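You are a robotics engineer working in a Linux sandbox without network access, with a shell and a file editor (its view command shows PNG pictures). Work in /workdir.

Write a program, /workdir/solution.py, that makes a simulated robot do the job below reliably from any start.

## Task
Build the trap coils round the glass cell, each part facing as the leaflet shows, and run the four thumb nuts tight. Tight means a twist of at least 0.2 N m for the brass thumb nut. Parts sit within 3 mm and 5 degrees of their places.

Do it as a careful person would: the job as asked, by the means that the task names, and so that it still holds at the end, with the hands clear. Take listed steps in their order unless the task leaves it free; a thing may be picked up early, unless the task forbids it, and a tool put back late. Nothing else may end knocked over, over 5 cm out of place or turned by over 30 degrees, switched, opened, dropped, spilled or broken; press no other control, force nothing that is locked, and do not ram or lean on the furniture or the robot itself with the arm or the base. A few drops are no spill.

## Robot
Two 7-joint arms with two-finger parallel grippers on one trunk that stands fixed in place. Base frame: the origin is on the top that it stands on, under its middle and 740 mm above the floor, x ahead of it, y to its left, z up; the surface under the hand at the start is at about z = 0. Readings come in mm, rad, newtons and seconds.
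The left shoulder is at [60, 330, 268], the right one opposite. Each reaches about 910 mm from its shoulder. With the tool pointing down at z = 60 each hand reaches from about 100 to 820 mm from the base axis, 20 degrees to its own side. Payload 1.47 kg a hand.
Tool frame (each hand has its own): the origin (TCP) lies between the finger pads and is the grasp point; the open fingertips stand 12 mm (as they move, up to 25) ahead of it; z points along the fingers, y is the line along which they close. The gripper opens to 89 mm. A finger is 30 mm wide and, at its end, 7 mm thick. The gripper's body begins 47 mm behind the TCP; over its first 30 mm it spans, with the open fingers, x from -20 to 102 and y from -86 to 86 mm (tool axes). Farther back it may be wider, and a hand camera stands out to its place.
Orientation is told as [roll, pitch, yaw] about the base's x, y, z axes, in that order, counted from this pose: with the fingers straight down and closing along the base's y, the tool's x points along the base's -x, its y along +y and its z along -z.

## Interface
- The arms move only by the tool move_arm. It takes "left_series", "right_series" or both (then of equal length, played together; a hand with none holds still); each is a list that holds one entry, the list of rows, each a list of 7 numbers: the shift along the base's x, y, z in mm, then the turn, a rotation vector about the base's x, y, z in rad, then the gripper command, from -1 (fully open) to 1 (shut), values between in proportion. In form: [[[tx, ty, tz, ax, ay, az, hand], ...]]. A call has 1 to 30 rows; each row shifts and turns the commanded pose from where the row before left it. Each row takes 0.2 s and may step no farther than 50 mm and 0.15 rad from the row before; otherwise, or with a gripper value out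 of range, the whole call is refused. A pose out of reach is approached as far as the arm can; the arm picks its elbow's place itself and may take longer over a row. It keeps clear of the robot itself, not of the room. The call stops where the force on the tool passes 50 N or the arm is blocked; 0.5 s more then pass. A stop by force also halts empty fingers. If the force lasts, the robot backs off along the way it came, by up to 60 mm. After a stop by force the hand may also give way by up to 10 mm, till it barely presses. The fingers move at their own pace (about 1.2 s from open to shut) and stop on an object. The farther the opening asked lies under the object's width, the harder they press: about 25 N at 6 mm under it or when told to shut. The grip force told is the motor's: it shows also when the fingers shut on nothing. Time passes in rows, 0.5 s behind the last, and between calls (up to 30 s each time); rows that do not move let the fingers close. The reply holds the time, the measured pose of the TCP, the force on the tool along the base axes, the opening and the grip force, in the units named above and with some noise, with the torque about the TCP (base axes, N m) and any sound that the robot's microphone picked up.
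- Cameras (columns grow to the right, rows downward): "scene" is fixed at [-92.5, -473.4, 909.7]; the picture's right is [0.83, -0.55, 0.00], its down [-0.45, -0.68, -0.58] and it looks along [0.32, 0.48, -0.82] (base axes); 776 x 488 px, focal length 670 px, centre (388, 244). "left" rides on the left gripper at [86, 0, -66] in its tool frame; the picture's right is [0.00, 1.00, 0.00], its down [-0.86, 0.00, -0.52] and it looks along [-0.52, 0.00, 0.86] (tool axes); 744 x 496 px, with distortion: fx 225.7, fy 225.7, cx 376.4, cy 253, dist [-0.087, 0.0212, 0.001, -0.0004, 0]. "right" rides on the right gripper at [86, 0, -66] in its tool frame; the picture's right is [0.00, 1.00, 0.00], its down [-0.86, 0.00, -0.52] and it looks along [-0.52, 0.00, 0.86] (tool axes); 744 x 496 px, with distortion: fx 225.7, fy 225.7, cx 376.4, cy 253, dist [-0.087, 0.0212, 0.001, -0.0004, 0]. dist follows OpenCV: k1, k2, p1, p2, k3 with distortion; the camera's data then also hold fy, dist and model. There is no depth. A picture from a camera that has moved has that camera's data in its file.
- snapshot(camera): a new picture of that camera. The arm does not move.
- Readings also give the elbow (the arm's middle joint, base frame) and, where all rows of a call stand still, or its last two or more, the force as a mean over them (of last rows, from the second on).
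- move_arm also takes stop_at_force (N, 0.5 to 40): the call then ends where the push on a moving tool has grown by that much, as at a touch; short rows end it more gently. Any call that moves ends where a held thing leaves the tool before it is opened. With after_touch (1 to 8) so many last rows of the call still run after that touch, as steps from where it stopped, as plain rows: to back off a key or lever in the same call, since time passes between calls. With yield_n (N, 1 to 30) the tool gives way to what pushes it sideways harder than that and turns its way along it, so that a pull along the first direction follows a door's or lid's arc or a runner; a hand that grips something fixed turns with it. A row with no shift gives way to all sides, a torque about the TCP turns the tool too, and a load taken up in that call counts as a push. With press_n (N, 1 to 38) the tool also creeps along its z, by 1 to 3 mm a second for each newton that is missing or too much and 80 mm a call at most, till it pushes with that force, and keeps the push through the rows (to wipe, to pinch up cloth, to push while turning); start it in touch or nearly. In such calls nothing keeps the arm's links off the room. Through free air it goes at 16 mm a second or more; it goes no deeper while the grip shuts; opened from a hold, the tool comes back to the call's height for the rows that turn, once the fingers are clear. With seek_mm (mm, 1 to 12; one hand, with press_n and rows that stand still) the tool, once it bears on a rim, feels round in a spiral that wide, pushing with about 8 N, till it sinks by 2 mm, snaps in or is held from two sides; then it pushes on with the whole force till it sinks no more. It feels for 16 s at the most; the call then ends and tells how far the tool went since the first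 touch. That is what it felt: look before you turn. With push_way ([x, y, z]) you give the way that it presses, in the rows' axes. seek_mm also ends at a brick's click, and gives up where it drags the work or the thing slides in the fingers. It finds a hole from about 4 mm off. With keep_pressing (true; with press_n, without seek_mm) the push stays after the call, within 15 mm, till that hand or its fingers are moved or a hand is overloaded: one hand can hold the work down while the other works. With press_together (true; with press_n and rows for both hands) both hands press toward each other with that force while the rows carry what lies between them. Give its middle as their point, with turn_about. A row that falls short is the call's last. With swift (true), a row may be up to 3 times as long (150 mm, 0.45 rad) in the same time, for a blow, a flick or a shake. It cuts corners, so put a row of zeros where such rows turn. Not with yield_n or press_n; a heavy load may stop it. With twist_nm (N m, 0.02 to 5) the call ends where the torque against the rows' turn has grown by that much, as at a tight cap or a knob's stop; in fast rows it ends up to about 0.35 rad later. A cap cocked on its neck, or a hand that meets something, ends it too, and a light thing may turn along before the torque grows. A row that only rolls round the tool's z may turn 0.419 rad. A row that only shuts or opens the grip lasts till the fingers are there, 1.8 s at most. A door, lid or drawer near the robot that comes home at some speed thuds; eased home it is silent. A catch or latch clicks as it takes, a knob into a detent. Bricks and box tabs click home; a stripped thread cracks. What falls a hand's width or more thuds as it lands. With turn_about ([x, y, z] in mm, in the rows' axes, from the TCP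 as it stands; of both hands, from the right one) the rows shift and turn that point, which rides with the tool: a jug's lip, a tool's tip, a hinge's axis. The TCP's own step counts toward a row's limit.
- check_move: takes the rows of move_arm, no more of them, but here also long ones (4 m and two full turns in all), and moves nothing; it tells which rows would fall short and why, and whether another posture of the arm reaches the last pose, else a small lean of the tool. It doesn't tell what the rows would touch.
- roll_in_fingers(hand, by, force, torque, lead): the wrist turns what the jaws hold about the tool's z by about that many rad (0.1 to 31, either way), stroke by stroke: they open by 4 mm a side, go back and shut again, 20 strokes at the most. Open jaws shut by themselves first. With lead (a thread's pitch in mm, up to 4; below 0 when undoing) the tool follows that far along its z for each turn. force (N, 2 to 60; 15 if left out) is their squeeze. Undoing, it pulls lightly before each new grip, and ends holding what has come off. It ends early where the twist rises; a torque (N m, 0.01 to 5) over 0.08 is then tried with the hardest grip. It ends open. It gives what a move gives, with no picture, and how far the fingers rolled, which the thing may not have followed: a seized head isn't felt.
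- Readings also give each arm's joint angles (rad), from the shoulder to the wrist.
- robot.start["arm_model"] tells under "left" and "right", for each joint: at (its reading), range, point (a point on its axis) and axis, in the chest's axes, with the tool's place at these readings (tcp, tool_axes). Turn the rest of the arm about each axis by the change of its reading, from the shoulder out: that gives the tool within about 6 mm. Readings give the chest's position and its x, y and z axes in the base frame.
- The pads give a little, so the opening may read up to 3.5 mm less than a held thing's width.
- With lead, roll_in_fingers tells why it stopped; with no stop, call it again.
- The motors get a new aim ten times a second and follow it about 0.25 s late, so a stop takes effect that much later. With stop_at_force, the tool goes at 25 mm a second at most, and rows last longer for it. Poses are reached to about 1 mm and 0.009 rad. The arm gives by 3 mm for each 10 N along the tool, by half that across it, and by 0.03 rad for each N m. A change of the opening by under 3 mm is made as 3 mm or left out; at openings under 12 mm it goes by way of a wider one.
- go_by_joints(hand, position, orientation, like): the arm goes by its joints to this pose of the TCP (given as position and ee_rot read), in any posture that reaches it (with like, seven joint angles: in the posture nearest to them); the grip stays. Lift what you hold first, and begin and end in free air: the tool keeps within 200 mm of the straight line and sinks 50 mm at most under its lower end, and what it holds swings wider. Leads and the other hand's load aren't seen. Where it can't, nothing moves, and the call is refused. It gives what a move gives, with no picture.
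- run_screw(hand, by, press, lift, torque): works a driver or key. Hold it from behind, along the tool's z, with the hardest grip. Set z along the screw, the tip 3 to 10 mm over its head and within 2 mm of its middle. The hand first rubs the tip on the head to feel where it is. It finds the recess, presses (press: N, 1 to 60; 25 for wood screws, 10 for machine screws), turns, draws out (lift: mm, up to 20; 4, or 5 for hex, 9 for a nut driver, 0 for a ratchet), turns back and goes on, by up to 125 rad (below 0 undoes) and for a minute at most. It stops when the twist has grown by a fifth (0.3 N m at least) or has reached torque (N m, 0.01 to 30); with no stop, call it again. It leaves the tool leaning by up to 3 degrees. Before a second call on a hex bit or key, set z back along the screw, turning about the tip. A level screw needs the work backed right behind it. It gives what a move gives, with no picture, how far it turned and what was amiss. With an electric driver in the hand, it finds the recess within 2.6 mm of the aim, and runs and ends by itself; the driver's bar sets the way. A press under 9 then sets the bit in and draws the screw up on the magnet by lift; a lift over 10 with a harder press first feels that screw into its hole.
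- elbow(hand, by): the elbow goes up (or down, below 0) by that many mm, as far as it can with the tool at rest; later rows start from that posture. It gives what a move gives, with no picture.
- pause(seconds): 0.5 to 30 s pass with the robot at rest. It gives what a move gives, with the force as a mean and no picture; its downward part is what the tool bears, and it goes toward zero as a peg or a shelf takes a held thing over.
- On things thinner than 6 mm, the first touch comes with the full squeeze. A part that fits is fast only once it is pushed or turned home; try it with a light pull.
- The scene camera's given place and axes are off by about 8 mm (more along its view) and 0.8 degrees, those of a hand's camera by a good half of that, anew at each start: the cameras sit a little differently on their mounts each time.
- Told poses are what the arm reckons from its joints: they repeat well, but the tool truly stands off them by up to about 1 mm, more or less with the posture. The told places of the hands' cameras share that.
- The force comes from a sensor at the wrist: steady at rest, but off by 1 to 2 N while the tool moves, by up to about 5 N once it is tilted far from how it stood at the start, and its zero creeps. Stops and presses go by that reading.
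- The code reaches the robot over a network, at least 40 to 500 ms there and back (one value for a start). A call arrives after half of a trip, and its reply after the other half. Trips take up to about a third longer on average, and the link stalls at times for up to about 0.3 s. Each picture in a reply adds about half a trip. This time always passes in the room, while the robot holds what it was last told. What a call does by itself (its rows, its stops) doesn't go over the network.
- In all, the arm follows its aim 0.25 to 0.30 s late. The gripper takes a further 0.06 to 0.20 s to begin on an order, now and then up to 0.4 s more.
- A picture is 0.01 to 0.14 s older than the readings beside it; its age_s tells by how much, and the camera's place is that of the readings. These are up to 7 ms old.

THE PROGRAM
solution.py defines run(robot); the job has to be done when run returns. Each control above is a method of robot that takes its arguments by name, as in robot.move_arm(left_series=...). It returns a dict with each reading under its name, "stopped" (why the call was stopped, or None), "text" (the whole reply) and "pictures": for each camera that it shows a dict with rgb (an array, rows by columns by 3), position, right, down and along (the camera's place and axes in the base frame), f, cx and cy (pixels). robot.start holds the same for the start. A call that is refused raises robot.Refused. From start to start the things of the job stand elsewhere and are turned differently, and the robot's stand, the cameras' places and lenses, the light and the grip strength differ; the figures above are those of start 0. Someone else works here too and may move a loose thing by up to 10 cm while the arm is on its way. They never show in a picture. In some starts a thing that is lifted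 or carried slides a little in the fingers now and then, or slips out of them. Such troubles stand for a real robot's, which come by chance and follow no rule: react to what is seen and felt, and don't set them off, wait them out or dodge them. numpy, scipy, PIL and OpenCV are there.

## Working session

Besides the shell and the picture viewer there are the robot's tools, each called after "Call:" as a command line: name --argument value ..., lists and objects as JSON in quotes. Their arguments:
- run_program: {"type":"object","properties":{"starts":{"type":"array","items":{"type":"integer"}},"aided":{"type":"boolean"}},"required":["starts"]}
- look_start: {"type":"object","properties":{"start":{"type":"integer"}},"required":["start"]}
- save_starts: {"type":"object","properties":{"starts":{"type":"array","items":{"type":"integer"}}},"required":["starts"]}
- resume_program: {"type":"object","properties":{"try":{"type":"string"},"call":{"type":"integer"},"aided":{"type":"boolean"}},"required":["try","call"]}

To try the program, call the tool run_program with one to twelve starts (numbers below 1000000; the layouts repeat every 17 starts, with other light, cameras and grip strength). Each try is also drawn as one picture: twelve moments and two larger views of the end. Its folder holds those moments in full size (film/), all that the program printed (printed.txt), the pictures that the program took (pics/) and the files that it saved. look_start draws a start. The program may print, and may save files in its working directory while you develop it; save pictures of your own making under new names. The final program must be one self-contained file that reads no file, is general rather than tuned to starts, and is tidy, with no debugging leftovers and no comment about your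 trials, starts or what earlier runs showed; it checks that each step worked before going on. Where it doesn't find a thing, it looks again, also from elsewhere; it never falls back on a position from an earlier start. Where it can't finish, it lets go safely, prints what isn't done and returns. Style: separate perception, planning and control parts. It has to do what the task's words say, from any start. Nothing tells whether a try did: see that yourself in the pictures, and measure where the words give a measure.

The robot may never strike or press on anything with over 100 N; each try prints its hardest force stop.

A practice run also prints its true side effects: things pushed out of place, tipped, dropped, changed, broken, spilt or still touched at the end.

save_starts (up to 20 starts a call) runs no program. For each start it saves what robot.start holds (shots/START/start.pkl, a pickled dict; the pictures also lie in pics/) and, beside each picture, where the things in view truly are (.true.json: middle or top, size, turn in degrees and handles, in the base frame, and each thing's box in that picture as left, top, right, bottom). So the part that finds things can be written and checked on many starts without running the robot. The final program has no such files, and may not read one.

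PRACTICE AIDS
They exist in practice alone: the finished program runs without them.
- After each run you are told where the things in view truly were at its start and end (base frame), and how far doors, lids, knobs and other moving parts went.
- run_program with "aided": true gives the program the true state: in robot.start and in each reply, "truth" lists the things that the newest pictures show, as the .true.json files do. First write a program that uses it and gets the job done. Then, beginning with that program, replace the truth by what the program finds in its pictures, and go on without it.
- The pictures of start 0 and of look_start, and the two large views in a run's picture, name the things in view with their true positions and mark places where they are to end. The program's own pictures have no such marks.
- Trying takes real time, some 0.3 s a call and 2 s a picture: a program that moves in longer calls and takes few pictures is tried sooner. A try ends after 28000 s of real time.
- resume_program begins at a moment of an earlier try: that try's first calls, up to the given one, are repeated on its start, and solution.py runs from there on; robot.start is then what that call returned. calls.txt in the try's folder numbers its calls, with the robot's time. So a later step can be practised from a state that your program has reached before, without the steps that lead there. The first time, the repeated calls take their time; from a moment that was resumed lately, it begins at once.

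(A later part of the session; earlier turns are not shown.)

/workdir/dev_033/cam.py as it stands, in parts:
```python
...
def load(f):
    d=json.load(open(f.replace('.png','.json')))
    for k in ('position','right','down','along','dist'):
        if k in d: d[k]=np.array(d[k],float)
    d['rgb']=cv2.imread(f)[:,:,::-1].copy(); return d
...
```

View /workdir/pics/end034.png

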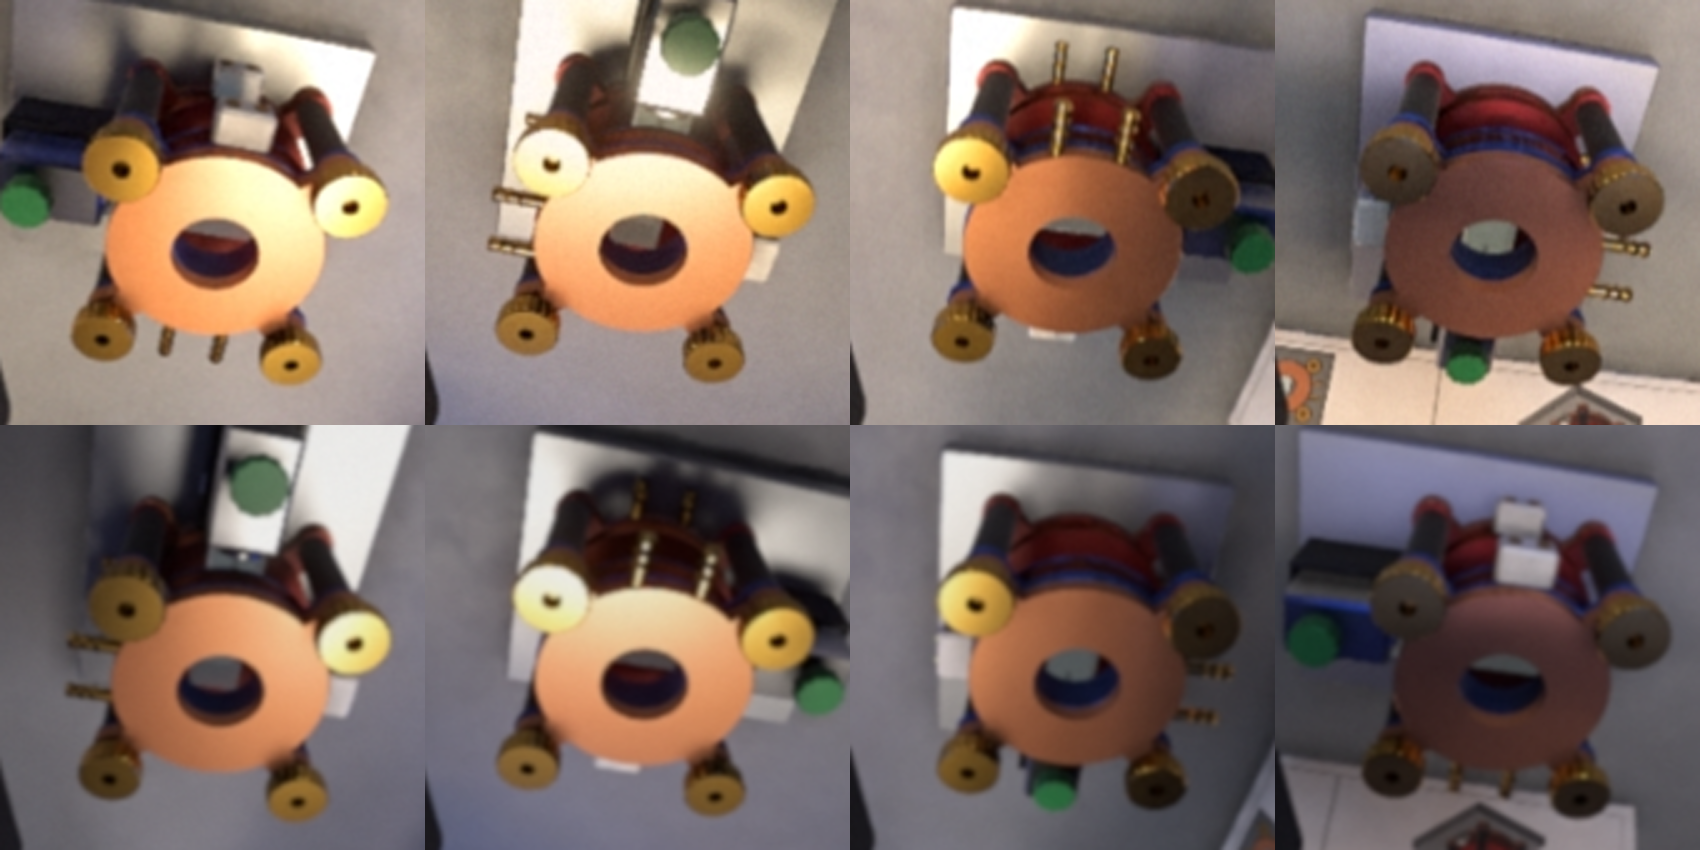

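View /workdir/runs/034_start100/film.png

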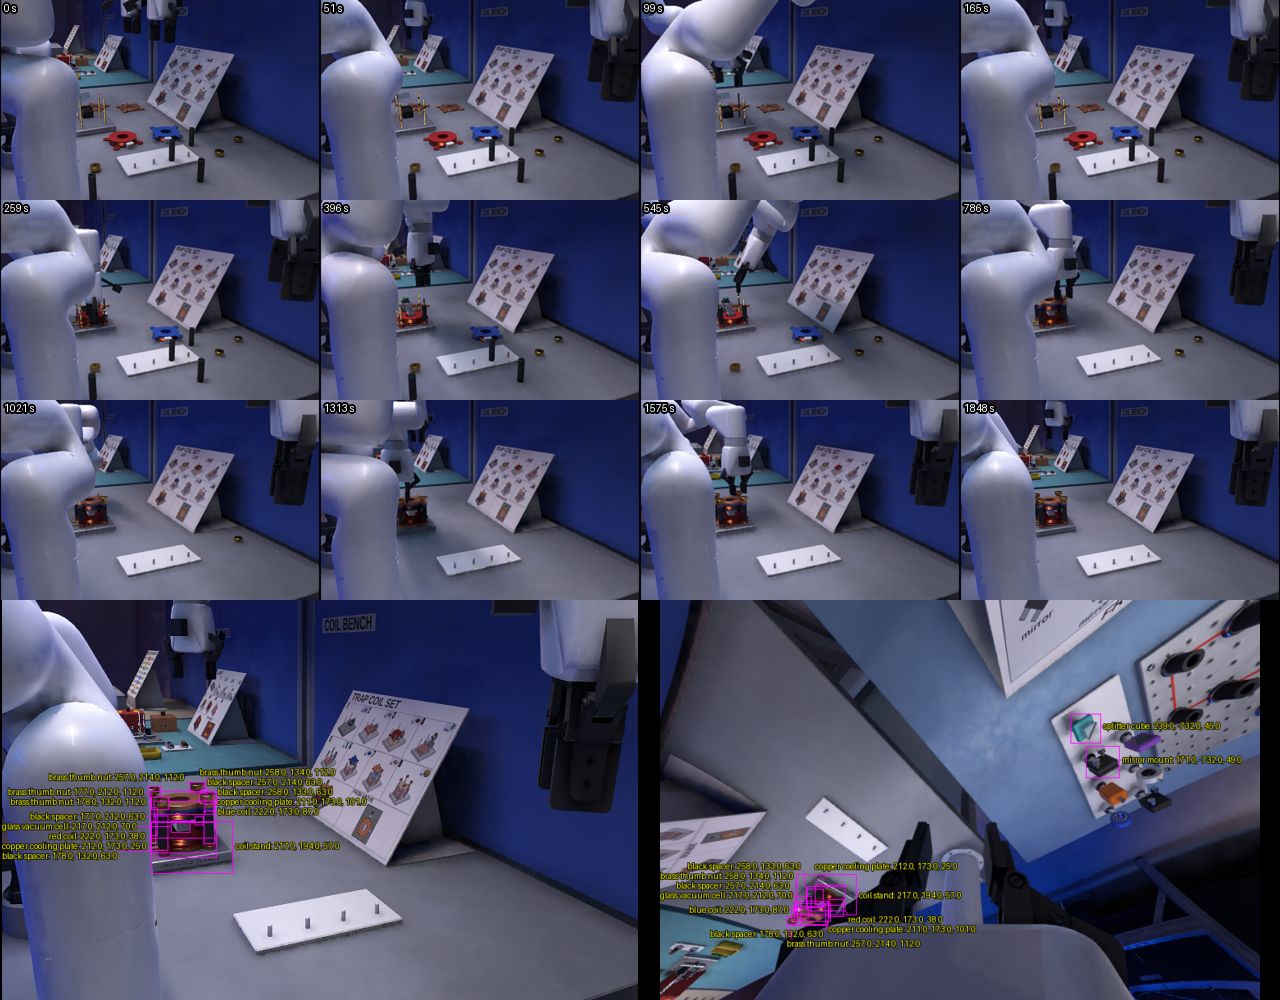

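Call:
run_program --starts '[101,102,103,104,105,106,107,108,109,110]'

```text
start 101: the program ran to its end; ended at 1793 s after 638 calls; force stops 0; side effects: none; picture: runs/035_start101/film.png
truly, at the start (base frame, mm): coil stand middle [252.0, 36.0, 57.0], turned -94.0 degrees; copper cooling plate middle [285.0, 263.0, 4.0], turned -174.0 degrees; red coil middle [171.0, -129.0, 10.0], turned -89.0 degrees; glass vacuum cell middle [387.0, 42.0, 22.0], turned 178.0 degrees; blue coil middle [317.0, -147.0, 10.0], turned 93.0 degrees; copper cooling plate middle [428.0, 340.0, 4.0], turned -79.0 degrees; black spacer middle [438.0, -332.0, 29.0], turned -35.0 degrees; black spacer middle [-10.0, -237.0, 29.0], turned -29.0 degrees; black spacer middle [274.0, -232.0, 29.0], turned -33.0 degrees; black spacer middle [66.0, -143.0, 29.0], turned -87.0 degrees; brass thumb nut middle [5.0, -189.0, 8.0], turned 110.0 degrees; brass thumb nut middle [358.0, -329.0, 8.0], turned -138.0 degrees; brass thumb nut middle [278.0, -388.0, 16.0], turned 69.0 degrees; coil leaflet middle [519.0, 40.0, 133.0], turned -90.0 degrees; peg board middle [236.0, -338.0, 12.0], turned -90.0 degrees
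truly, at the end (base frame, mm): coil stand middle [252.0, 36.0, 57.0], turned -94.0 degrees; copper cooling plate middle [231.0, 44.0, 101.0], turned -94.0 degrees; red coil middle [231.0, 34.0, 38.0], turned -94.0 degrees; glass vacuum cell middle [270.0, 35.0, 70.0], turned -94.0 degrees; blue coil middle [230.0, 34.0, 87.0], turned -94.0 degrees; copper cooling plate middle [231.0, 43.0, 25.0], turned -94.0 degrees; black spacer middle [188.0, 1.0, 63.0], turned 36.0 degrees; black spacer middle [268.0, -6.0, 63.0], turned 150.0 degrees; black spacer middle [273.0, 75.0, 63.0], turned 19.0 degrees; black spacer middle [194.0, 80.0, 63.0], turned 2.0 degrees; brass thumb nut middle [188.0, 1.0, 112.0], turned -107.0 degrees; brass thumb nut middle [268.0, -5.0, 112.0], turned 1.0 degrees; brass thumb nut middle [194.0, 80.0, 112.0], turned -101.0 degrees; brass thumb nut middle [273.0, 75.0, 112.0], turned 138.0 degrees; peg board middle [236.0, -338.0, 12.0], turned -90.0 degrees
The trap coils are built and the four thumb nuts are tight.

start 102: the program ran to its end; ended at 1934 s after 701 calls; force stops 0; side effects: none; picture: runs/035_start102/film.png
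truly, at the start (base frame, mm): coil stand middle [380.0, 109.0, 57.0], turned -9.0 degrees; copper cooling plate middle [80.0, 182.0, 4.0], turned 101.0 degrees; red coil middle [268.0, -69.0, 10.0], turned -95.0 degrees; glass vacuum cell middle [218.0, 98.0, 22.0], turned 24.0 degrees; blue coil middle [401.0, -70.0, 10.0], turned 3.0 degrees; copper cooling plate middle [363.0, 339.0, 4.0], turned 67.0 degrees; black spacer middle [103.0, -45.0, 29.0], turned 155.0 degrees; black spacer middle [397.0, -159.0, 29.0], turned -152.0 degrees; black spacer middle [399.0, -335.0, 7.0], turned 179.0 degrees; black spacer middle [305.0, -331.0, 29.0], turned -25.0 degrees; brass thumb nut middle [134.0, -88.0, 8.0], turned 5.0 degrees; brass thumb nut middle [290.0, -164.0, 8.0], turned 22.0 degrees; brass thumb nut middle [235.0, -305.0, 11.0], turned -122.0 degrees; brass thumb nut middle [374.0, -233.0, 16.0], turned -155.0 degrees; coil leaflet middle [605.0, 113.0, 133.0], turned -88.0 degrees; peg board middle [340.0, -245.0, 12.0], turned -90.0 degrees
truly, at the end (base frame, mm): coil stand middle [380.0, 109.0, 57.0], turned -9.0 degrees; copper cooling plate middle [371.0, 88.0, 101.0], turned -10.0 degrees; red coil middle [381.0, 87.0, 38.0], turned -9.0 degrees; glass vacuum cell middle [383.0, 127.0, 70.0], turned -9.0 degrees; blue coil middle [381.0, 87.0, 87.0], turned -9.0 degrees; copper cooling plate middle [370.0, 89.0, 25.0], turned -9.0 degrees; black spacer middle [332.0, 55.0, 63.0], turned -167.0 degrees; black spacer middle [344.0, 134.0, 63.0], turned 169.0 degrees; black spacer middle [423.0, 120.0, 63.0], turned 58.0 degrees; black spacer middle [410.0, 42.0, 63.0], turned -46.0 degrees; brass thumb nut middle [410.0, 42.0, 112.0],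 turned -51.0 degrees; brass thumb nut middle [331.0, 55.0, 112.0], turned 38.0 degrees; brass thumb nut middle [423.0, 121.0, 112.0], turned -165.0 degrees; brass thumb nut middle [344.0, 134.0, 112.0], turned -179.0 degrees; splitter cube middle [239.0, -832.0, 45.0], turned -90.0 degrees; mirror mount middle [171.0, -832.0, 49.0], turned -90.0 degrees
Blue coil: the fingers came down on something.
The trap coils are built and the four thumb nuts are tight.

start 103: the program ran to its end; ended at 1980 s after 716 calls; force stops 0; side effects: none; picture: runs/035_start103/film.png
truly, at the start (base frame, mm): coil stand middle [341.0, 198.0, 57.0], turned -87.0 degrees; copper cooling plate middle [223.0, 419.0, 4.0], turned -129.0 degrees; red coil middle [272.0, 20.0, 10.0], turned -75.0 degrees; glass vacuum cell middle [365.0, 555.0, 22.0], turned -5.0 degrees; blue coil middle [415.0, 11.0, 10.0], turned -90.0 degrees; copper cooling plate middle [386.0, 362.0, 4.0], turned -74.0 degrees; black spacer middle [223.0, -110.0, 29.0], turned -95.0 degrees; black spacer middle [624.0, -117.0, 29.0], turned 55.0 degrees; black spacer middle [140.0, 137.0, 29.0], turned 71.0 degrees; black spacer middle [464.0, 164.0, 29.0], turned 2.0 degrees; brass thumb nut middle [359.0, -118.0, 16.0], turned -56.0 degrees; brass thumb nut middle [173.0, -172.0, 8.0], turned 135.0 degrees; brass thumb nut middle [542.0, -15.0, 8.0], turned 99.0 degrees; peg board middle [340.0, -145.0, 12.0], turned -90.0 degrees; coil leaflet middle [605.0, 233.0, 133.0], turned -92.0 degrees
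truly, at the end (base frame, mm): coil stand middle [341.0, 198.0, 57.0], turned -87.0 degrees; copper cooling plate middle [320.0, 203.0, 101.0], turned -87.0 degrees; red coil middle [321.0, 193.0, 38.0], turned -87.0 degrees; glass vacuum cell middle [360.0, 198.0, 70.0], turned -87.0 degrees; blue coil middle [321.0, 192.0, 87.0], turned -87.0 degrees; copper cooling plate middle [321.0, 203.0, 25.0], turned -87.0 degrees; black spacer middle [283.0, 155.0, 63.0], turned -92.0 degrees; black spacer middle [277.0, 235.0, 63.0], turned 103.0 degrees; black spacer middle [363.0, 159.0, 63.0], turned 43.0 degrees; black spacer middle [358.0, 239.0, 63.0], turned -5.0 degrees; brass thumb nut middle [283.0, 154.0, 112.0], turned -58.0 degrees; brass thumb nut middle [278.0, 234.0, 112.0], turned 104.0 degrees; brass thumb nut middle [363.0, 159.0, 112.0], turned -61.0 degrees; brass thumb nut middle [358.0, 239.0, 112.0], turned 179.0 degrees; splitter cube middle [239.0, -732.0, 45.0], turned -90.0 degrees; mirror mount middle [171.0, -732.0, 49.0], turned -90.0 degrees
Thumb nut: it has shifted in the fingers.
Thumb nut: it slipped out of the fingers.
The trap coils are built and the four thumb nuts are tight.

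start 104: the program ran to its end; ended at 1759 s after 687 calls; force stops 0; side effects: none; picture: runs/035_start104/film.png
truly, at the start (base frame, mm): coil stand middle [298.0, 18.0, 57.0], turned -85.0 degrees; copper cooling plate middle [241.0, 238.0, 4.0], turned -69.0 degrees; red coil middle [100.0, -133.0, 10.0], turned -40.0 degrees; glass vacuum cell middle [358.0, 368.0, 22.0], turned -165.0 degrees; blue coil middle [288.0, -156.0, 10.0], turned 117.0 degrees; copper cooling plate middle [387.0, 177.0, 4.0], turned -83.0 degrees; black spacer middle [218.0, -307.0, 37.0], turned -38.0 degrees; black spacer middle [274.0, -423.0, 7.0], turned 173.0 degrees; black spacer middle [256.0, -427.0, 29.0], turned 40.0 degrees; black spacer middle [275.0, -300.0, 37.0], turned -129.0 degrees; brass thumb nut middle [602.0, -390.0, 8.0], turned -51.0 degrees; brass thumb nut middle [396.0, -244.0, 8.0], turned 141.0 degrees; brass thumb nut middle [430.0, -481.0, 8.0], turned 179.0 degrees; brass thumb nut middle [496.0, -240.0, 8.0], turned 120.0 degrees; coil leaflet middle [577.0, 42.0, 133.0], turned -88.0 degrees; peg board middle [247.0, -325.0, 12.0], turned -100.0 degrees
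truly, at the end (base frame, mm): coil stand middle [298.0, 18.0, 57.0], turned -85.0 degrees; copper cooling plate middle [277.0, 23.0, 101.0], turned -84.0 degrees; red coil middle [277.0, 13.0, 38.0], turned -85.0 degrees; glass vacuum cell middle [316.0, 20.0, 70.0], turned -85.0 degrees; blue coil middle [277.0, 12.0, 87.0], turned -85.0 degrees; copper cooling plate middle [276.0, 23.0, 25.0], turned -85.0 degrees; black spacer middle [233.0, 53.0, 63.0], turned 41.0 degrees; black spacer middle [321.0, -20.0, 63.0], turned -94.0 degrees; black spacer middle [241.0, -27.0, 63.0], turned 135.0 degrees; black spacer middle [314.0, 60.0, 63.0], turned -48.0 degrees; brass thumb nut middle [320.0, -20.0, 112.0], turned -3.0 degrees; brass thumb nut middle [241.0, -27.0, 112.0], turned 159.0 degrees; brass thumb nut middle [233.0, 52.0, 112.0], turned -135.0 degrees; brass thumb nut middle [313.0, 60.0, 112.0], turned 128.0 degrees; peg board middle [247.0, -325.0, 12.0], turned -100.0 degrees
Glass cell: things are no longer where they were.
Copper plate: it slipped out of the fingers.
The trap coils are built and the four thumb nuts are tight.

start 105: the program ran to its end; ended at 1813 s after 712 calls; force stops 0; side effects: none; picture: runs/035_start105/film.png
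truly, at the start (base frame, mm): coil stand middle [380.0, -225.0, 57.0], turned -106.0 degrees; copper cooling plate middle [156.0, -126.0, 4.0], turned 140.0 degrees; red coil middle [275.0, -389.0, 10.0], turned -90.0 degrees; glass vacuum cell middle [219.0, 41.0, 22.0], turned 42.0 degrees; blue coil middle [438.0, -399.0, 10.0], turned 173.0 degrees; copper cooling plate middle [526.0, 113.0, 4.0], turned -129.0 degrees; black spacer middle [485.0, -612.0, 29.0], turned 20.0 degrees; black spacer middle [412.0, -639.0, 29.0], turned -58.0 degrees; black spacer middle [205.0, -484.0, 29.0], turned -118.0 degrees; black spacer middle [309.0, -560.0, 37.0], turned 159.0 degrees; brass thumb nut middle [559.0, -491.0, 8.0], turned 136.0 degrees; brass thumb nut middle [383.0, -503.0, 16.0], turned 16.0 degrees; brass thumb nut middle [136.0, -622.0, 8.0], turned -39.0 degrees; brass thumb nut middle [164.0, -299.0, 8.0], turned -54.0 degrees; coil leaflet middle [619.0, -210.0, 133.0], turned -90.0 degrees
truly, at the end (base frame, mm): coil stand middle [380.0, -225.0, 57.0], turned -106.0 degrees; copper cooling plate middle [362.0, -213.0, 25.0], turned -106.0 degrees; red coil middle [359.0, -223.0, 38.0], turned -106.0 degrees; glass vacuum cell middle [398.0, -230.0, 70.0], turned -106.0 degrees; blue coil middle [358.0, -223.0, 87.0], turned -106.0 degrees; copper cooling plate middle [362.0, -213.0, 101.0], turned -106.0 degrees; black spacer middle [409.0, -192.0, 63.0], turned 124.0 degrees; black spacer middle [332.0, -169.0, 63.0], turned 73.0 degrees; black spacer middle [388.0, -269.0, 63.0], turned -10.0 degrees; black spacer middle [311.0, -246.0, 63.0], turned -144.0 degrees; brass thumb nut middle [409.0, -192.0, 112.0], turned -148.0 degrees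; brass thumb nut middle [310.0, -246.0, 112.0], turned 27.0 degrees; brass thumb nut middle [387.0, -269.0, 112.0], turned 99.0 degrees; brass thumb nut middle [332.0, -170.0, 112.0], turned -42.0 degrees; peg board middle [340.0, -545.0, 12.0], turned -90.0 degrees; scrap tray middle [275.0, 720.0, 13.0], turned -90.0 degrees
Copper plate: it slipped out of the fingers.
Thumb nut: it slipped out of the fingers.
Thumb nut: things are no longer where they were.
The trap coils are built and the four thumb nuts are tight.

start 106: the program ran to its end; ended at 1831 s after 702 calls; force stops 0; side effects: none; picture: runs/035_start106/film.png
truly, at the start (base frame, mm): coil stand middle [385.0, 97.0, 57.0], turned -90.0 degrees; copper cooling plate middle [228.0, 279.0, 4.0], turned 11.0 degrees; red coil middle [276.0, -92.0, 10.0], turned -75.0 degrees; glass vacuum cell middle [248.0, 458.0, 22.0], turned 83.0 degrees; blue coil middle [430.0, -77.0, 10.0], turned -134.0 degrees; copper cooling plate middle [405.0, 345.0, 4.0], turned -92.0 degrees; black spacer middle [399.0, -294.0, 37.0], turned -158.0 degrees; black spacer middle [184.0, -172.0, 29.0], turned -98.0 degrees; black spacer middle [250.0, -334.0, 29.0], turned -23.0 degrees; black spacer middle [448.0, -351.0, 29.0], turned 1.0 degrees; brass thumb nut middle [185.0, 74.0, 8.0], turned -90.0 degrees; brass thumb nut middle [415.0, -225.0, 16.0], turned -13.0 degrees; brass thumb nut middle [128.0, -227.0, 8.0], turned -53.0 degrees; brass thumb nut middle [238.0, -203.0, 8.0], turned -78.0 degrees; coil leaflet middle [619.0, 90.0, 133.0], turned -90.0 degrees; peg board middle [390.0, -243.0, 12.0], turned -94.0 degrees
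truly, at the end (base frame, mm): coil stand middle [385.0, 96.0, 57.0], turned -90.0 degrees; copper cooling plate middle [364.0, 103.0, 101.0], turned -90.0 degrees; red coil middle [363.0, 92.0, 38.0], turned -90.0 degrees; glass vacuum cell middle [403.0, 97.0, 70.0], turned -90.0 degrees; blue coil middle [363.0, 92.0, 87.0], turned -90.0 degrees; copper cooling plate middle [364.0, 103.0, 25.0], turned -90.0 degrees; black spacer middle [403.0, 137.0, 63.0], turned -68.0 degrees; black spacer middle [323.0, 137.0, 63.0], turned -38.0 degrees; black spacer middle [404.0, 57.0, 63.0], turned 67.0 degrees; black spacer middle [323.0, 56.0, 63.0], turned 61.0 degrees; brass thumb nut middle [324.0, 56.0, 112.0], turned -105.0 degrees; brass thumb nut middle [323.0, 136.0, 112.0], turned -48.0 degrees; brass thumb nut middle [404.0, 57.0, 112.0], turned -97.0 degrees; brass thumb nut middle [403.0, 137.0, 112.0], turned -74.0 degrees; splitter cube middle [239.0, -832.0, 45.0], turned -90.0 degrees; mirror mount middle [171.0, -832.0, 49.0], turned -90.0 degrees
Copper plate: the fingers didn't close on it.
Red coil: it slipped out of the fingers.
The trap coils are built and the four thumb nuts are tight.

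start 107: the program ran to its end; ended at 1922 s after 805 calls; force stops 0; side effects: none; picture: runs/035_start107/film.png
truly, at the start (base frame, mm): coil stand middle [321.0, -72.0, 57.0], turned -174.0 degrees; copper cooling plate middle [142.0, -18.0, 4.0], turned 58.0 degrees; red coil middle [292.0, -291.0, 10.0], turned -89.0 degrees; glass vacuum cell middle [430.0, 190.0, 22.0], turned 35.0 degrees; blue coil middle [435.0, -276.0, 10.0], turned -63.0 degrees; copper cooling plate middle [313.0, 130.0, 4.0], turned -91.0 degrees; black spacer middle [502.0, -375.0, 29.0], turned 147.0 degrees; black spacer middle [167.0, -492.0, 29.0], turned 139.0 degrees; black spacer middle [245.0, -491.0, 37.0], turned -11.0 degrees; black spacer middle [178.0, -237.0, 29.0], turned 103.0 degrees; brass thumb nut middle [378.0, -529.0, 8.0], turned -85.0 degrees; brass thumb nut middle [136.0, -432.0, 8.0], turned 48.0 degrees; brass thumb nut middle [399.0, -382.0, 9.0], turned -97.0 degrees; brass thumb nut middle [552.0, -421.0, 8.0], turned -157.0 degrees; coil leaflet middle [619.0, -110.0, 133.0], turned -90.0 degrees; peg board middle [340.0, -445.0, 12.0], turned -90.0 degrees
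truly, at the end (base frame, mm): coil stand middle [320.0, -72.0, 57.0], turned -174.0 degrees; copper cooling plate middle [325.0, -51.0, 101.0], turned -174.0 degrees; red coil middle [315.0, -52.0, 38.0], turned -174.0 degrees; glass vacuum cell middle [322.0, -91.0, 70.0], turned -174.0 degrees; blue coil middle [315.0, -51.0, 87.0], turned -174.0 degrees; copper cooling plate middle [325.0, -52.0, 25.0], turned -174.0 degrees; black spacer middle [362.0, -87.0, 63.0], turned 171.0 degrees; black spacer middle [354.0, -7.0, 63.0], turned -107.0 degrees; black spacer middle [274.0, -15.0, 63.0], turned 10.0 degrees; black spacer middle [283.0, -95.0, 63.0], turned 64.0 degrees; brass thumb nut middle [362.0, -87.0, 112.0], turned 0.0 degrees; brass thumb nut middle [283.0, -95.0, 112.0], turned -31.0 degrees; brass thumb nut middle [354.0, -7.0, 112.0], turned -58.0 degrees; brass thumb nut middle [274.0, -16.0, 112.0], turned -121.0 degrees; peg board middle [340.0, -445.0, 12.0], turned -90.0 degrees; scrap tray middle [275.0, 820.0, 13.0], turned -90.0 degrees
Thumb nut: it slipped out of the fingers.
Thumb nut: it slipped out of the fingers.
Thumb nut: it slipped out of the fingers.
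The trap coils are built and the four thumb nuts are tight.

start 108: the program ran to its end; ended at 1758 s after 672 calls; force stops 0; side effects: none; picture: runs/035_start108/film.png
truly, at the start (base frame, mm): coil stand middle [333.0, 114.0, 57.0], turned -85.0 degrees; copper cooling plate middle [239.0, 319.0, 4.0], turned -53.0 degrees; red coil middle [219.0, -85.0, 10.0], turned 11.0 degrees; glass vacuum cell middle [369.0, 473.0, 22.0], turned 87.0 degrees; blue coil middle [368.0, -65.0, 10.0], turned -88.0 degrees; copper cooling plate middle [418.0, 300.0, 4.0], turned 33.0 degrees; black spacer middle [514.0, -201.0, 29.0], turned 21.0 degrees; black spacer middle [120.0, -159.0, 29.0], turned -179.0 degrees; black spacer middle [382.0, -162.0, 29.0], turned 142.0 degrees; black spacer middle [477.0, 59.0, 29.0], turned -10.0 degrees; brass thumb nut middle [453.0, -243.0, 11.0], turned -33.0 degrees; brass thumb nut middle [170.0, 134.0, 8.0], turned -129.0 degrees; brass thumb nut middle [195.0, -290.0, 8.0], turned 28.0 degrees; brass thumb nut middle [443.0, -166.0, 8.0], turned 136.0 degrees; peg board middle [340.0, -245.0, 12.0], turned -90.0 degrees; coil leaflet middle [619.0, 90.0, 133.0], turned -90.0 degrees
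truly, at the end (base frame, mm): coil stand middle [333.0, 114.0, 57.0], turned -85.0 degrees; copper cooling plate middle [312.0, 118.0, 101.0], turned -86.0 degrees; red coil middle [313.0, 108.0, 38.0], turned -85.0 degrees; glass vacuum cell middle [352.0, 115.0, 70.0], turned -86.0 degrees; blue coil middle [312.0, 108.0, 87.0], turned -86.0 degrees; copper cooling plate middle [312.0, 118.0, 25.0], turned -86.0 degrees; black spacer middle [275.0, 69.0, 63.0], turned 71.0 degrees; black spacer middle [355.0, 76.0, 63.0], turned -173.0 degrees; black spacer middle [269.0, 150.0, 63.0], turned -139.0 degrees; black spacer middle [349.0, 156.0, 63.0], turned 39.0 degrees; brass thumb nut middle [355.0, 75.0, 112.0], turned -21.0 degrees; brass thumb nut middle [275.0, 69.0, 112.0], turned -157.0 degrees; brass thumb nut middle [269.0, 149.0, 112.0], turned 71.0 degrees; brass thumb nut middle [349.0, 155.0, 112.0], turned 96.0 degrees; splitter cube middle [239.0, -832.0, 45.0], turned -90.0 degrees; mirror mount middle [171.0, -832.0, 49.0], turned -90.0 degrees
The trap coils are built and the four thumb nuts are tight.

start 109: the program ran to its end; ended at 1638 s after 647 calls; force stops 0; side effects: none; picture: runs/035_start109/film.png
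truly, at the start (base frame, mm): coil stand middle [276.0, 140.0, 57.0], turned -90.0 degrees; copper cooling plate middle [342.0, 314.0, 4.0], turned 29.0 degrees; red coil middle [217.0, -9.0, 10.0], turned -96.0 degrees; glass vacuum cell middle [125.0, 200.0, 22.0], turned 168.0 degrees; blue coil middle [364.0, -17.0, 10.0], turned 172.0 degrees; copper cooling plate middle [234.0, 481.0, 4.0], turned 125.0 degrees; black spacer middle [350.0, -189.0, 37.0], turned -94.0 degrees; black spacer middle [418.0, -295.0, 29.0], turned 59.0 degrees; black spacer middle [471.0, -126.0, 29.0], turned -149.0 degrees; black spacer middle [251.0, -167.0, 37.0], turned -141.0 degrees; brass thumb nut middle [407.0, 145.0, 8.0], turned 174.0 degrees; brass thumb nut middle [249.0, -102.0, 8.0], turned -15.0 degrees; brass thumb nut middle [322.0, -115.0, 8.0], turned 46.0 degrees; brass thumb nut middle [533.0, -150.0, 8.0], turned -68.0 degrees; peg board middle [290.0, -195.0, 12.0], turned -90.0 degrees; coil leaflet middle [556.0, 171.0, 133.0], turned -90.0 degrees
truly, at the end (base frame, mm): coil stand middle [276.0, 141.0, 57.0], turned -90.0 degrees; copper cooling plate middle [255.0, 147.0, 25.0], turned -90.0 degrees; red coil middle [255.0, 136.0, 38.0], turned -90.0 degrees; glass vacuum cell middle [294.0, 141.0, 70.0], turned -90.0 degrees; blue coil middle [255.0, 137.0, 87.0], turned -90.0 degrees; copper cooling plate middle [255.0, 147.0, 101.0], turned -90.0 degrees; black spacer middle [295.0, 180.0, 63.0], turned -32.0 degrees; black spacer middle [294.0, 100.0, 63.0], turned 154.0 degrees; black spacer middle [215.0, 100.0, 63.0], turned -104.0 degrees; black spacer middle [215.0, 180.0, 63.0], turned -112.0 degrees; brass thumb nut middle [295.0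, 101.0, 112.0], turned 161.0 degrees; brass thumb nut middle [295.0, 181.0, 112.0], turned 1.0 degrees; brass thumb nut middle [215.0, 181.0, 112.0], turned 55.0 degrees; brass thumb nut middle [215.0, 101.0, 112.0], turned -40.0 degrees; splitter cube middle [189.0, -782.0, 45.0], turned -90.0 degrees; mirror mount middle [121.0, -782.0, 49.0], turned -90.0 degrees
The trap coils are built and the four thumb nuts are tight.

start 110: the program ran to its end; ended at 1768 s after 709 calls; force stops 0; side effects: none; picture: runs/035_start110/film.png
truly, at the start (base frame, mm): coil stand middle [326.0, -110.0, 57.0], turned -90.0 degrees; copper cooling plate middle [162.0, -60.0, 4.0], turned -79.0 degrees; red coil middle [263.0, -263.0, 10.0], turned -86.0 degrees; glass vacuum cell middle [331.0, 335.0, 22.0], turned 132.0 degrees; blue coil middle [405.0, -275.0, 10.0], turned 98.0 degrees; copper cooling plate middle [381.0, 82.0, 4.0], turned 56.0 degrees; black spacer middle [275.0, -360.0, 29.0], turned -79.0 degrees; black spacer middle [594.0, -375.0, 29.0], turned 108.0 degrees; black spacer middle [158.0, -496.0, 29.0], turned -162.0 degrees; black spacer middle [483.0, -177.0, 29.0], turned 84.0 degrees; brass thumb nut middle [388.0, -378.0, 8.0], turned -89.0 degrees; brass thumb nut middle [296.0, -434.0, 16.0], turned 52.0 degrees; brass thumb nut middle [169.0, -220.0, 8.0], turned 1.0 degrees; coil leaflet middle [619.0, -110.0, 133.0], turned -90.0 degrees; peg board middle [352.0, -475.0, 12.0], turned -104.0 degrees
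truly, at the end (base frame, mm): coil stand middle [326.0, -110.0, 57.0], turned -90.0 degrees; copper cooling plate middle [305.0, -103.0, 25.0], turned -90.0 degrees; red coil middle [305.0, -114.0, 38.0], turned -90.0 degrees; glass vacuum cell middle [344.0, -110.0, 70.0], turned -90.0 degrees; blue coil middle [305.0, -114.0, 87.0], turned -90.0 degrees; copper cooling plate middle [305.0, -103.0, 101.0], turned -90.0 degrees; black spacer middle [266.0, -150.0, 63.0], turned -19.0 degrees; black spacer middle [265.0, -70.0, 63.0], turned -56.0 degrees; black spacer middle [345.0, -149.0, 63.0], turned -28.0 degrees; black spacer middle [345.0, -69.0, 63.0], turned 114.0 degrees; brass thumb nut middle [345.0, -70.0, 112.0], turned -133.0 degrees; brass thumb nut middle [265.0, -150.0, 112.0], turned 95.0 degrees; brass thumb nut middle [265.0, -70.0, 112.0], turned -36.0 degrees; brass thumb nut middle [345.0, -150.0, 112.0], turned 81.0 degrees; peg board middle [352.0, -475.0, 12.0], turned -104.0 degrees; scrap tray middle [275.0, 820.0, 13.0], turned -90.0 degrees
Thumb nut: the fingers didn't close on it.
The trap coils are built and the four thumb nuts are tight.
```

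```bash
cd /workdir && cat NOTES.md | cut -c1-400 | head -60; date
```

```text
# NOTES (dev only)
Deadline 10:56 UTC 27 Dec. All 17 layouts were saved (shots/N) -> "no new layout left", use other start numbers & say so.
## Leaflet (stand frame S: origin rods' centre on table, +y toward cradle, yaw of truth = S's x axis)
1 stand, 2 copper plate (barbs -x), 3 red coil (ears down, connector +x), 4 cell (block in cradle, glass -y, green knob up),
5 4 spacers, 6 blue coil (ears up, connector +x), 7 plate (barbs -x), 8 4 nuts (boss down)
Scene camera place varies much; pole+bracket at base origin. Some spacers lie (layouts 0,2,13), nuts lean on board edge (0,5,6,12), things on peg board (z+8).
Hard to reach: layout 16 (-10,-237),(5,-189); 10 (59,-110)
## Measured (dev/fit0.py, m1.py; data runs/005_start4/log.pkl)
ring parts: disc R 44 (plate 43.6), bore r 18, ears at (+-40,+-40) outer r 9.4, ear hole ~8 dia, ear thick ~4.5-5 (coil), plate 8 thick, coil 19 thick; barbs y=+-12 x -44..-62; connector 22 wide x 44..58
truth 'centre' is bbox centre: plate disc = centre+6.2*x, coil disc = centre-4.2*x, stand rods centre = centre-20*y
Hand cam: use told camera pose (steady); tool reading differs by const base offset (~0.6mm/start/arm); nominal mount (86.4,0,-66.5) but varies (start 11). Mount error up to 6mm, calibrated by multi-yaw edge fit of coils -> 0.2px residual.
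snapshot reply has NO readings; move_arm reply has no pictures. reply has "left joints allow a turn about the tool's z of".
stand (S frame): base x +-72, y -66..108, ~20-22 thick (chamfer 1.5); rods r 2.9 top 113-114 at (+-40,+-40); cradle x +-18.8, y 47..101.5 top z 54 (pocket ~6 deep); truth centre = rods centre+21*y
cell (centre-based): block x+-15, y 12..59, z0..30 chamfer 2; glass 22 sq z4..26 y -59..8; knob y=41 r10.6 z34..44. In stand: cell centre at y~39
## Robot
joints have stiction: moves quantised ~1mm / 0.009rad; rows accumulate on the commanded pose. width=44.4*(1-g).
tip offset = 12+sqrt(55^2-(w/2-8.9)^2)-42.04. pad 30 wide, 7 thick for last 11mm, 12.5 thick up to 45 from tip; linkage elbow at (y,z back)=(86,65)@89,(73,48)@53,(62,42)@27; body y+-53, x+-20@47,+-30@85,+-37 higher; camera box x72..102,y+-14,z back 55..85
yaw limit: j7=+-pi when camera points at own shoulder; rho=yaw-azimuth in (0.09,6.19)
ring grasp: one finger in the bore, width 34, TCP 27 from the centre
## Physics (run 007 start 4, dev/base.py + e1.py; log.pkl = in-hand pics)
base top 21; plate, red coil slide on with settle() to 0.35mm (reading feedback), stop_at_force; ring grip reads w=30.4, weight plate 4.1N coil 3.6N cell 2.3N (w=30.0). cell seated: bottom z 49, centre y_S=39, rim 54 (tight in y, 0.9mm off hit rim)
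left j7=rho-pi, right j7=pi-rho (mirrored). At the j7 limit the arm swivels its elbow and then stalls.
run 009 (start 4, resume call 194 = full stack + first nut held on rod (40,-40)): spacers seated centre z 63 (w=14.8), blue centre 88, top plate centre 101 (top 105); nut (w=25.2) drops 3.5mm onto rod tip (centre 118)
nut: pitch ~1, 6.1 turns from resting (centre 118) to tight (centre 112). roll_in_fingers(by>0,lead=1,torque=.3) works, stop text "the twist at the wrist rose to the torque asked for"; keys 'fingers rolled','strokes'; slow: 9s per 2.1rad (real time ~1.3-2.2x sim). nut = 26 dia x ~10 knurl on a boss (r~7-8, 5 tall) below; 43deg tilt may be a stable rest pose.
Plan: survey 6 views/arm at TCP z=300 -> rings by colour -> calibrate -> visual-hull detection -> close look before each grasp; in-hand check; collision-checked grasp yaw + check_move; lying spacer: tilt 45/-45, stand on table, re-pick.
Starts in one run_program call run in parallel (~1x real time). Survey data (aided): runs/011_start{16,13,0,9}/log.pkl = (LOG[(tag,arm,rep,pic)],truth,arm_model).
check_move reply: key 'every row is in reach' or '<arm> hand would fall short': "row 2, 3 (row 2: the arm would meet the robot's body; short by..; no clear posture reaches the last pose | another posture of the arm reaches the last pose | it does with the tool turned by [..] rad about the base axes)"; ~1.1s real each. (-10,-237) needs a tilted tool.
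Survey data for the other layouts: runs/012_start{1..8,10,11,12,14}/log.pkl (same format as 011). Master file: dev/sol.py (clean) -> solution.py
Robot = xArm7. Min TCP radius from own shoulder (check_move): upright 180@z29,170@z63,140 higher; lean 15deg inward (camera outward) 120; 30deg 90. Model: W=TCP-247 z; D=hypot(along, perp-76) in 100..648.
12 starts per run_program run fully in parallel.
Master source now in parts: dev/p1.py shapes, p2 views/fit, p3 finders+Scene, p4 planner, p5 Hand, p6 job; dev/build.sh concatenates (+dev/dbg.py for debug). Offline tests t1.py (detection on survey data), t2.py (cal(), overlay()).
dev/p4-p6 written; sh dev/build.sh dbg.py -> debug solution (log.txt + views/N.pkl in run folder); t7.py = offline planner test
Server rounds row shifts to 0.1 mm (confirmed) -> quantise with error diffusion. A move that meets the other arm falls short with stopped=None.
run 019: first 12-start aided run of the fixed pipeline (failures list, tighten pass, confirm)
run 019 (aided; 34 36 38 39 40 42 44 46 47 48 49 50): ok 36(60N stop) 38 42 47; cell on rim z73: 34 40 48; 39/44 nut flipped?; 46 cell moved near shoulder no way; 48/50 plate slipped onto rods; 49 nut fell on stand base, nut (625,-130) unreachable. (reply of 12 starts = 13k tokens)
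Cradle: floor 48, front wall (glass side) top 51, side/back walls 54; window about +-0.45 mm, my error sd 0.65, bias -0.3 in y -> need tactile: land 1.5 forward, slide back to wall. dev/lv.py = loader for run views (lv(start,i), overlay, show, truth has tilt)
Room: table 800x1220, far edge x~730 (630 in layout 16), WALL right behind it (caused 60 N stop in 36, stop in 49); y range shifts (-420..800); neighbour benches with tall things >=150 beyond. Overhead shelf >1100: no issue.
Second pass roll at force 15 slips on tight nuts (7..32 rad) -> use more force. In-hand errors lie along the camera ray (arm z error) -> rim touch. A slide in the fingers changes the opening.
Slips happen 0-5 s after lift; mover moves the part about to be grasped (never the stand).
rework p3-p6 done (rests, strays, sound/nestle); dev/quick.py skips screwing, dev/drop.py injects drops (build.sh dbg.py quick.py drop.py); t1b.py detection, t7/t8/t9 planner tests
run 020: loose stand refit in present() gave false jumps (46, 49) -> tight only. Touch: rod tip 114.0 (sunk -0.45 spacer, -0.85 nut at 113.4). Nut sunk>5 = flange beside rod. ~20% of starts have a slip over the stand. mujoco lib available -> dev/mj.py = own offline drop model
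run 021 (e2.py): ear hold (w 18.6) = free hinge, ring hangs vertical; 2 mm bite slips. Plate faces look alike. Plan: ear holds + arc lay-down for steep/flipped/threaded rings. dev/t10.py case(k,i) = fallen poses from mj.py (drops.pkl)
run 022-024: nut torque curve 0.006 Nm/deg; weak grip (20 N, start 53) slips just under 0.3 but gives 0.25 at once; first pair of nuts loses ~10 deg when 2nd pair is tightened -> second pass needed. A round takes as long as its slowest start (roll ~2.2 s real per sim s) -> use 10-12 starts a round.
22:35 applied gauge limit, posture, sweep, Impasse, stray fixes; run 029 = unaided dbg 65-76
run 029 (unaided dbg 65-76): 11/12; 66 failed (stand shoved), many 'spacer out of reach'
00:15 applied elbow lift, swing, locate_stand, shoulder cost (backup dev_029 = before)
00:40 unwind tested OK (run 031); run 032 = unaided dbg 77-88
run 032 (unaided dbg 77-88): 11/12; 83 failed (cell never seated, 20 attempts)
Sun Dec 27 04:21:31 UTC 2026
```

```bash
cd /workdir; for d in runs/034_start* runs/035_start*; do cmp -s solution.py $d/solution.py || echo "differs: $d"; done
for r in 034 035; do echo "== $r"; cat runs/${r}_start*/printed.txt | sed -E 's/^[A-Z][a-z ]+: //' | sort | uniq -c | sort -rn; echo "tries with slips: $(grep -l slipped runs/${r}_start*/printed.txt | wc -l)"; done
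grep -n -i -E "truth|pickle|open\(|debug|trial|start [0-9]" solution.py; grep -c "" solution.py
python3 - <<'E'
import glob,json,numpy as np,cv2
c={101:(231,38),102:(377,88),103:(320,197),104:(277,16),105:(360,-219),106:(364,97),107:(318,-51),108:(312,112),109:(255,141),110:(305,-110)}
top,bot=[],[]
for n,(x,y) in c.items():
    f=sorted(glob.glob(f'runs/035_start{n}/pics/*.png'),key=lambda f:int(f.split('/')[-1].split('_')[0]))[-2]
    im=cv2.imread(f); j=json.load(open(f[:-4]+'.json'))
    d=np.array((x,y,63))-np.array(j['position']); z=d@np.array(j['along'])
    u=j['cx']+j['f']*(d@np.array(j['right']))/z; v=j['cy']+j['f']*(d@np.array(j['down']))/z
    a=cv2.resize(cv2.getRectSubPix(im,(190,190),(float(u),float(v))),(340,340),interpolation=cv2.INTER_CUBIC)
    cv2.putText(a,str(n),(5,22),0,.7,(0,255,255),2)
    b=cv2.resize(cv2.imread(sorted(glob.glob(f'runs/035_start{n}/film/11_*'))[0]),(340,214),interpolation=cv2.INTER_AREA)
    top.append(np.vstack([a,b]))
cv2.imwrite('pics/end035.png',np.vstack([np.hstack(top[:5]),np.hstack(top[5:])]))
E
```

```text
== 034
     15 it slipped out of the fingers.
     12 The trap coils are built and the four thumb nuts are tight.
      6 things are no longer where they were.
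      3 the fingers came down on something.
      3 it doesn't go on.
      2 the right hand was stopped on its way.
      1 the left hand has no clear way.
      1 the fingers didn't close on it.
      1 it has shifted in the fingers.
tries with slips: 7
== 035
     10 The trap coils are built and the four thumb nuts are tight.
      8 it slipped out of the fingers.
      2 things are no longer where they were.
      2 the fingers didn't close on it.
      1 the fingers came down on something.
      1 it has shifted in the fingers.
tries with slips: 5
2445
```

View /workdir/pics/end035.png

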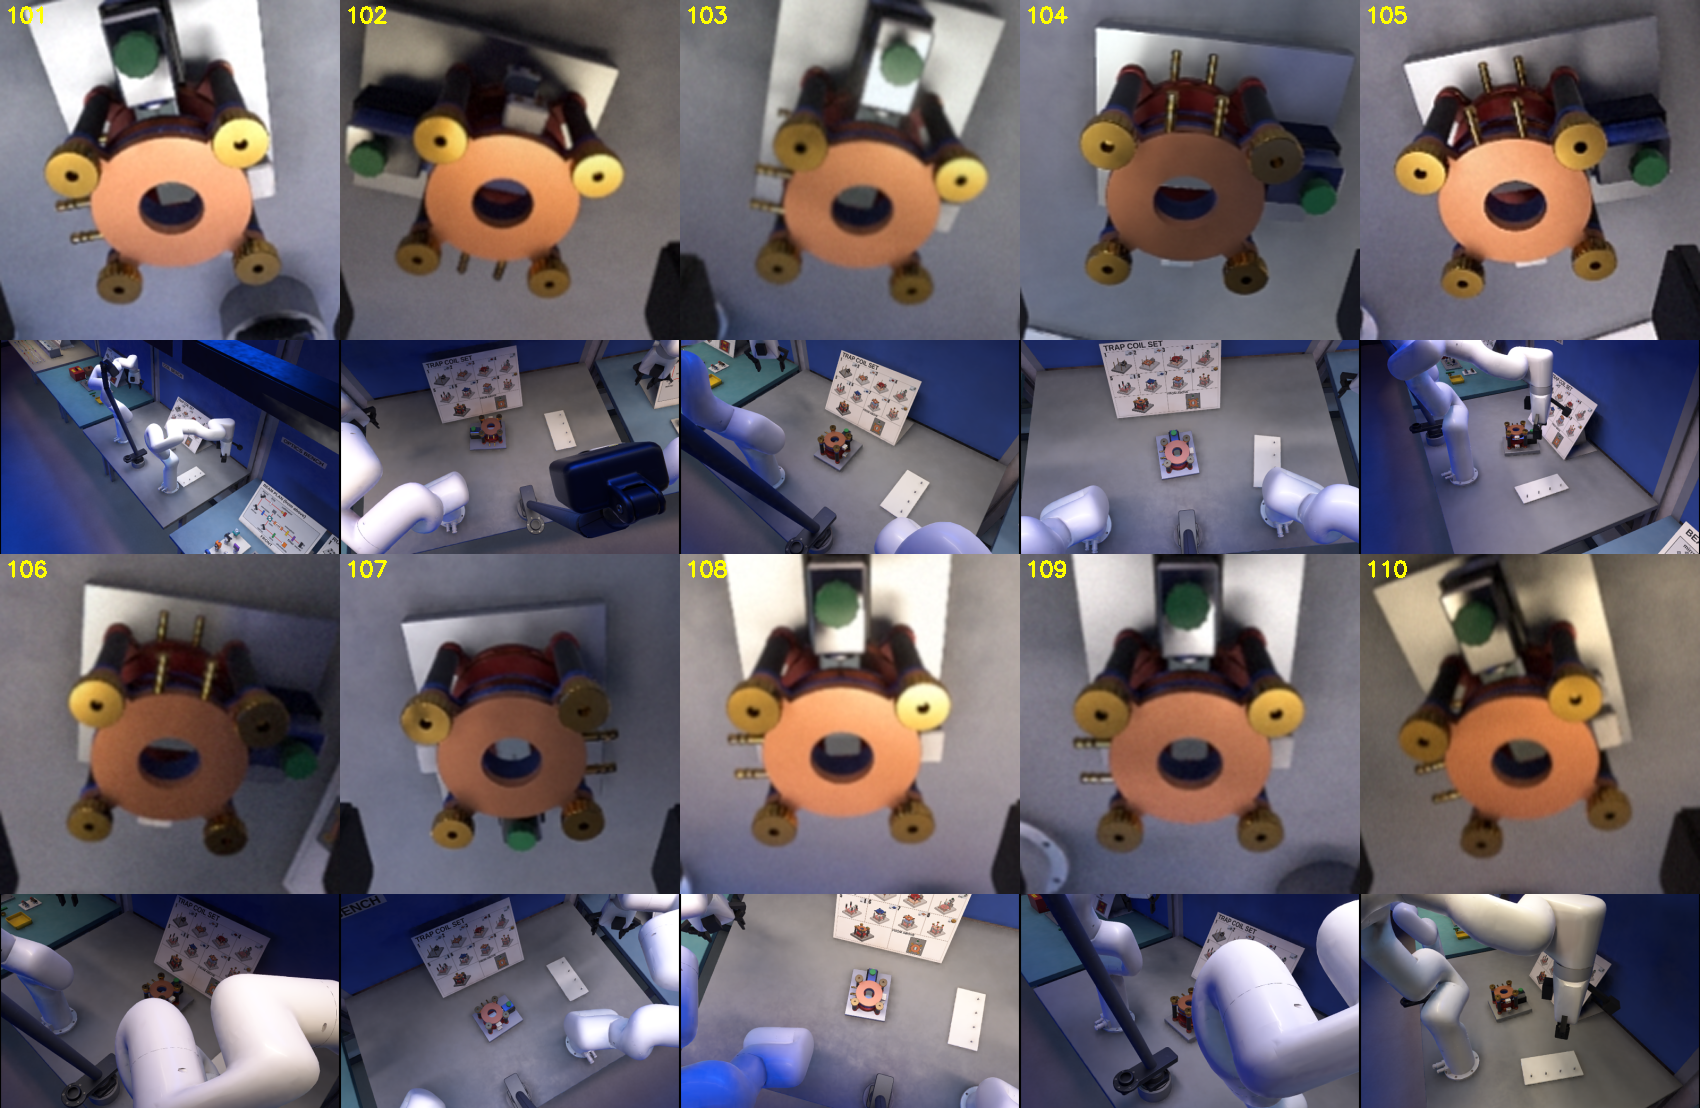

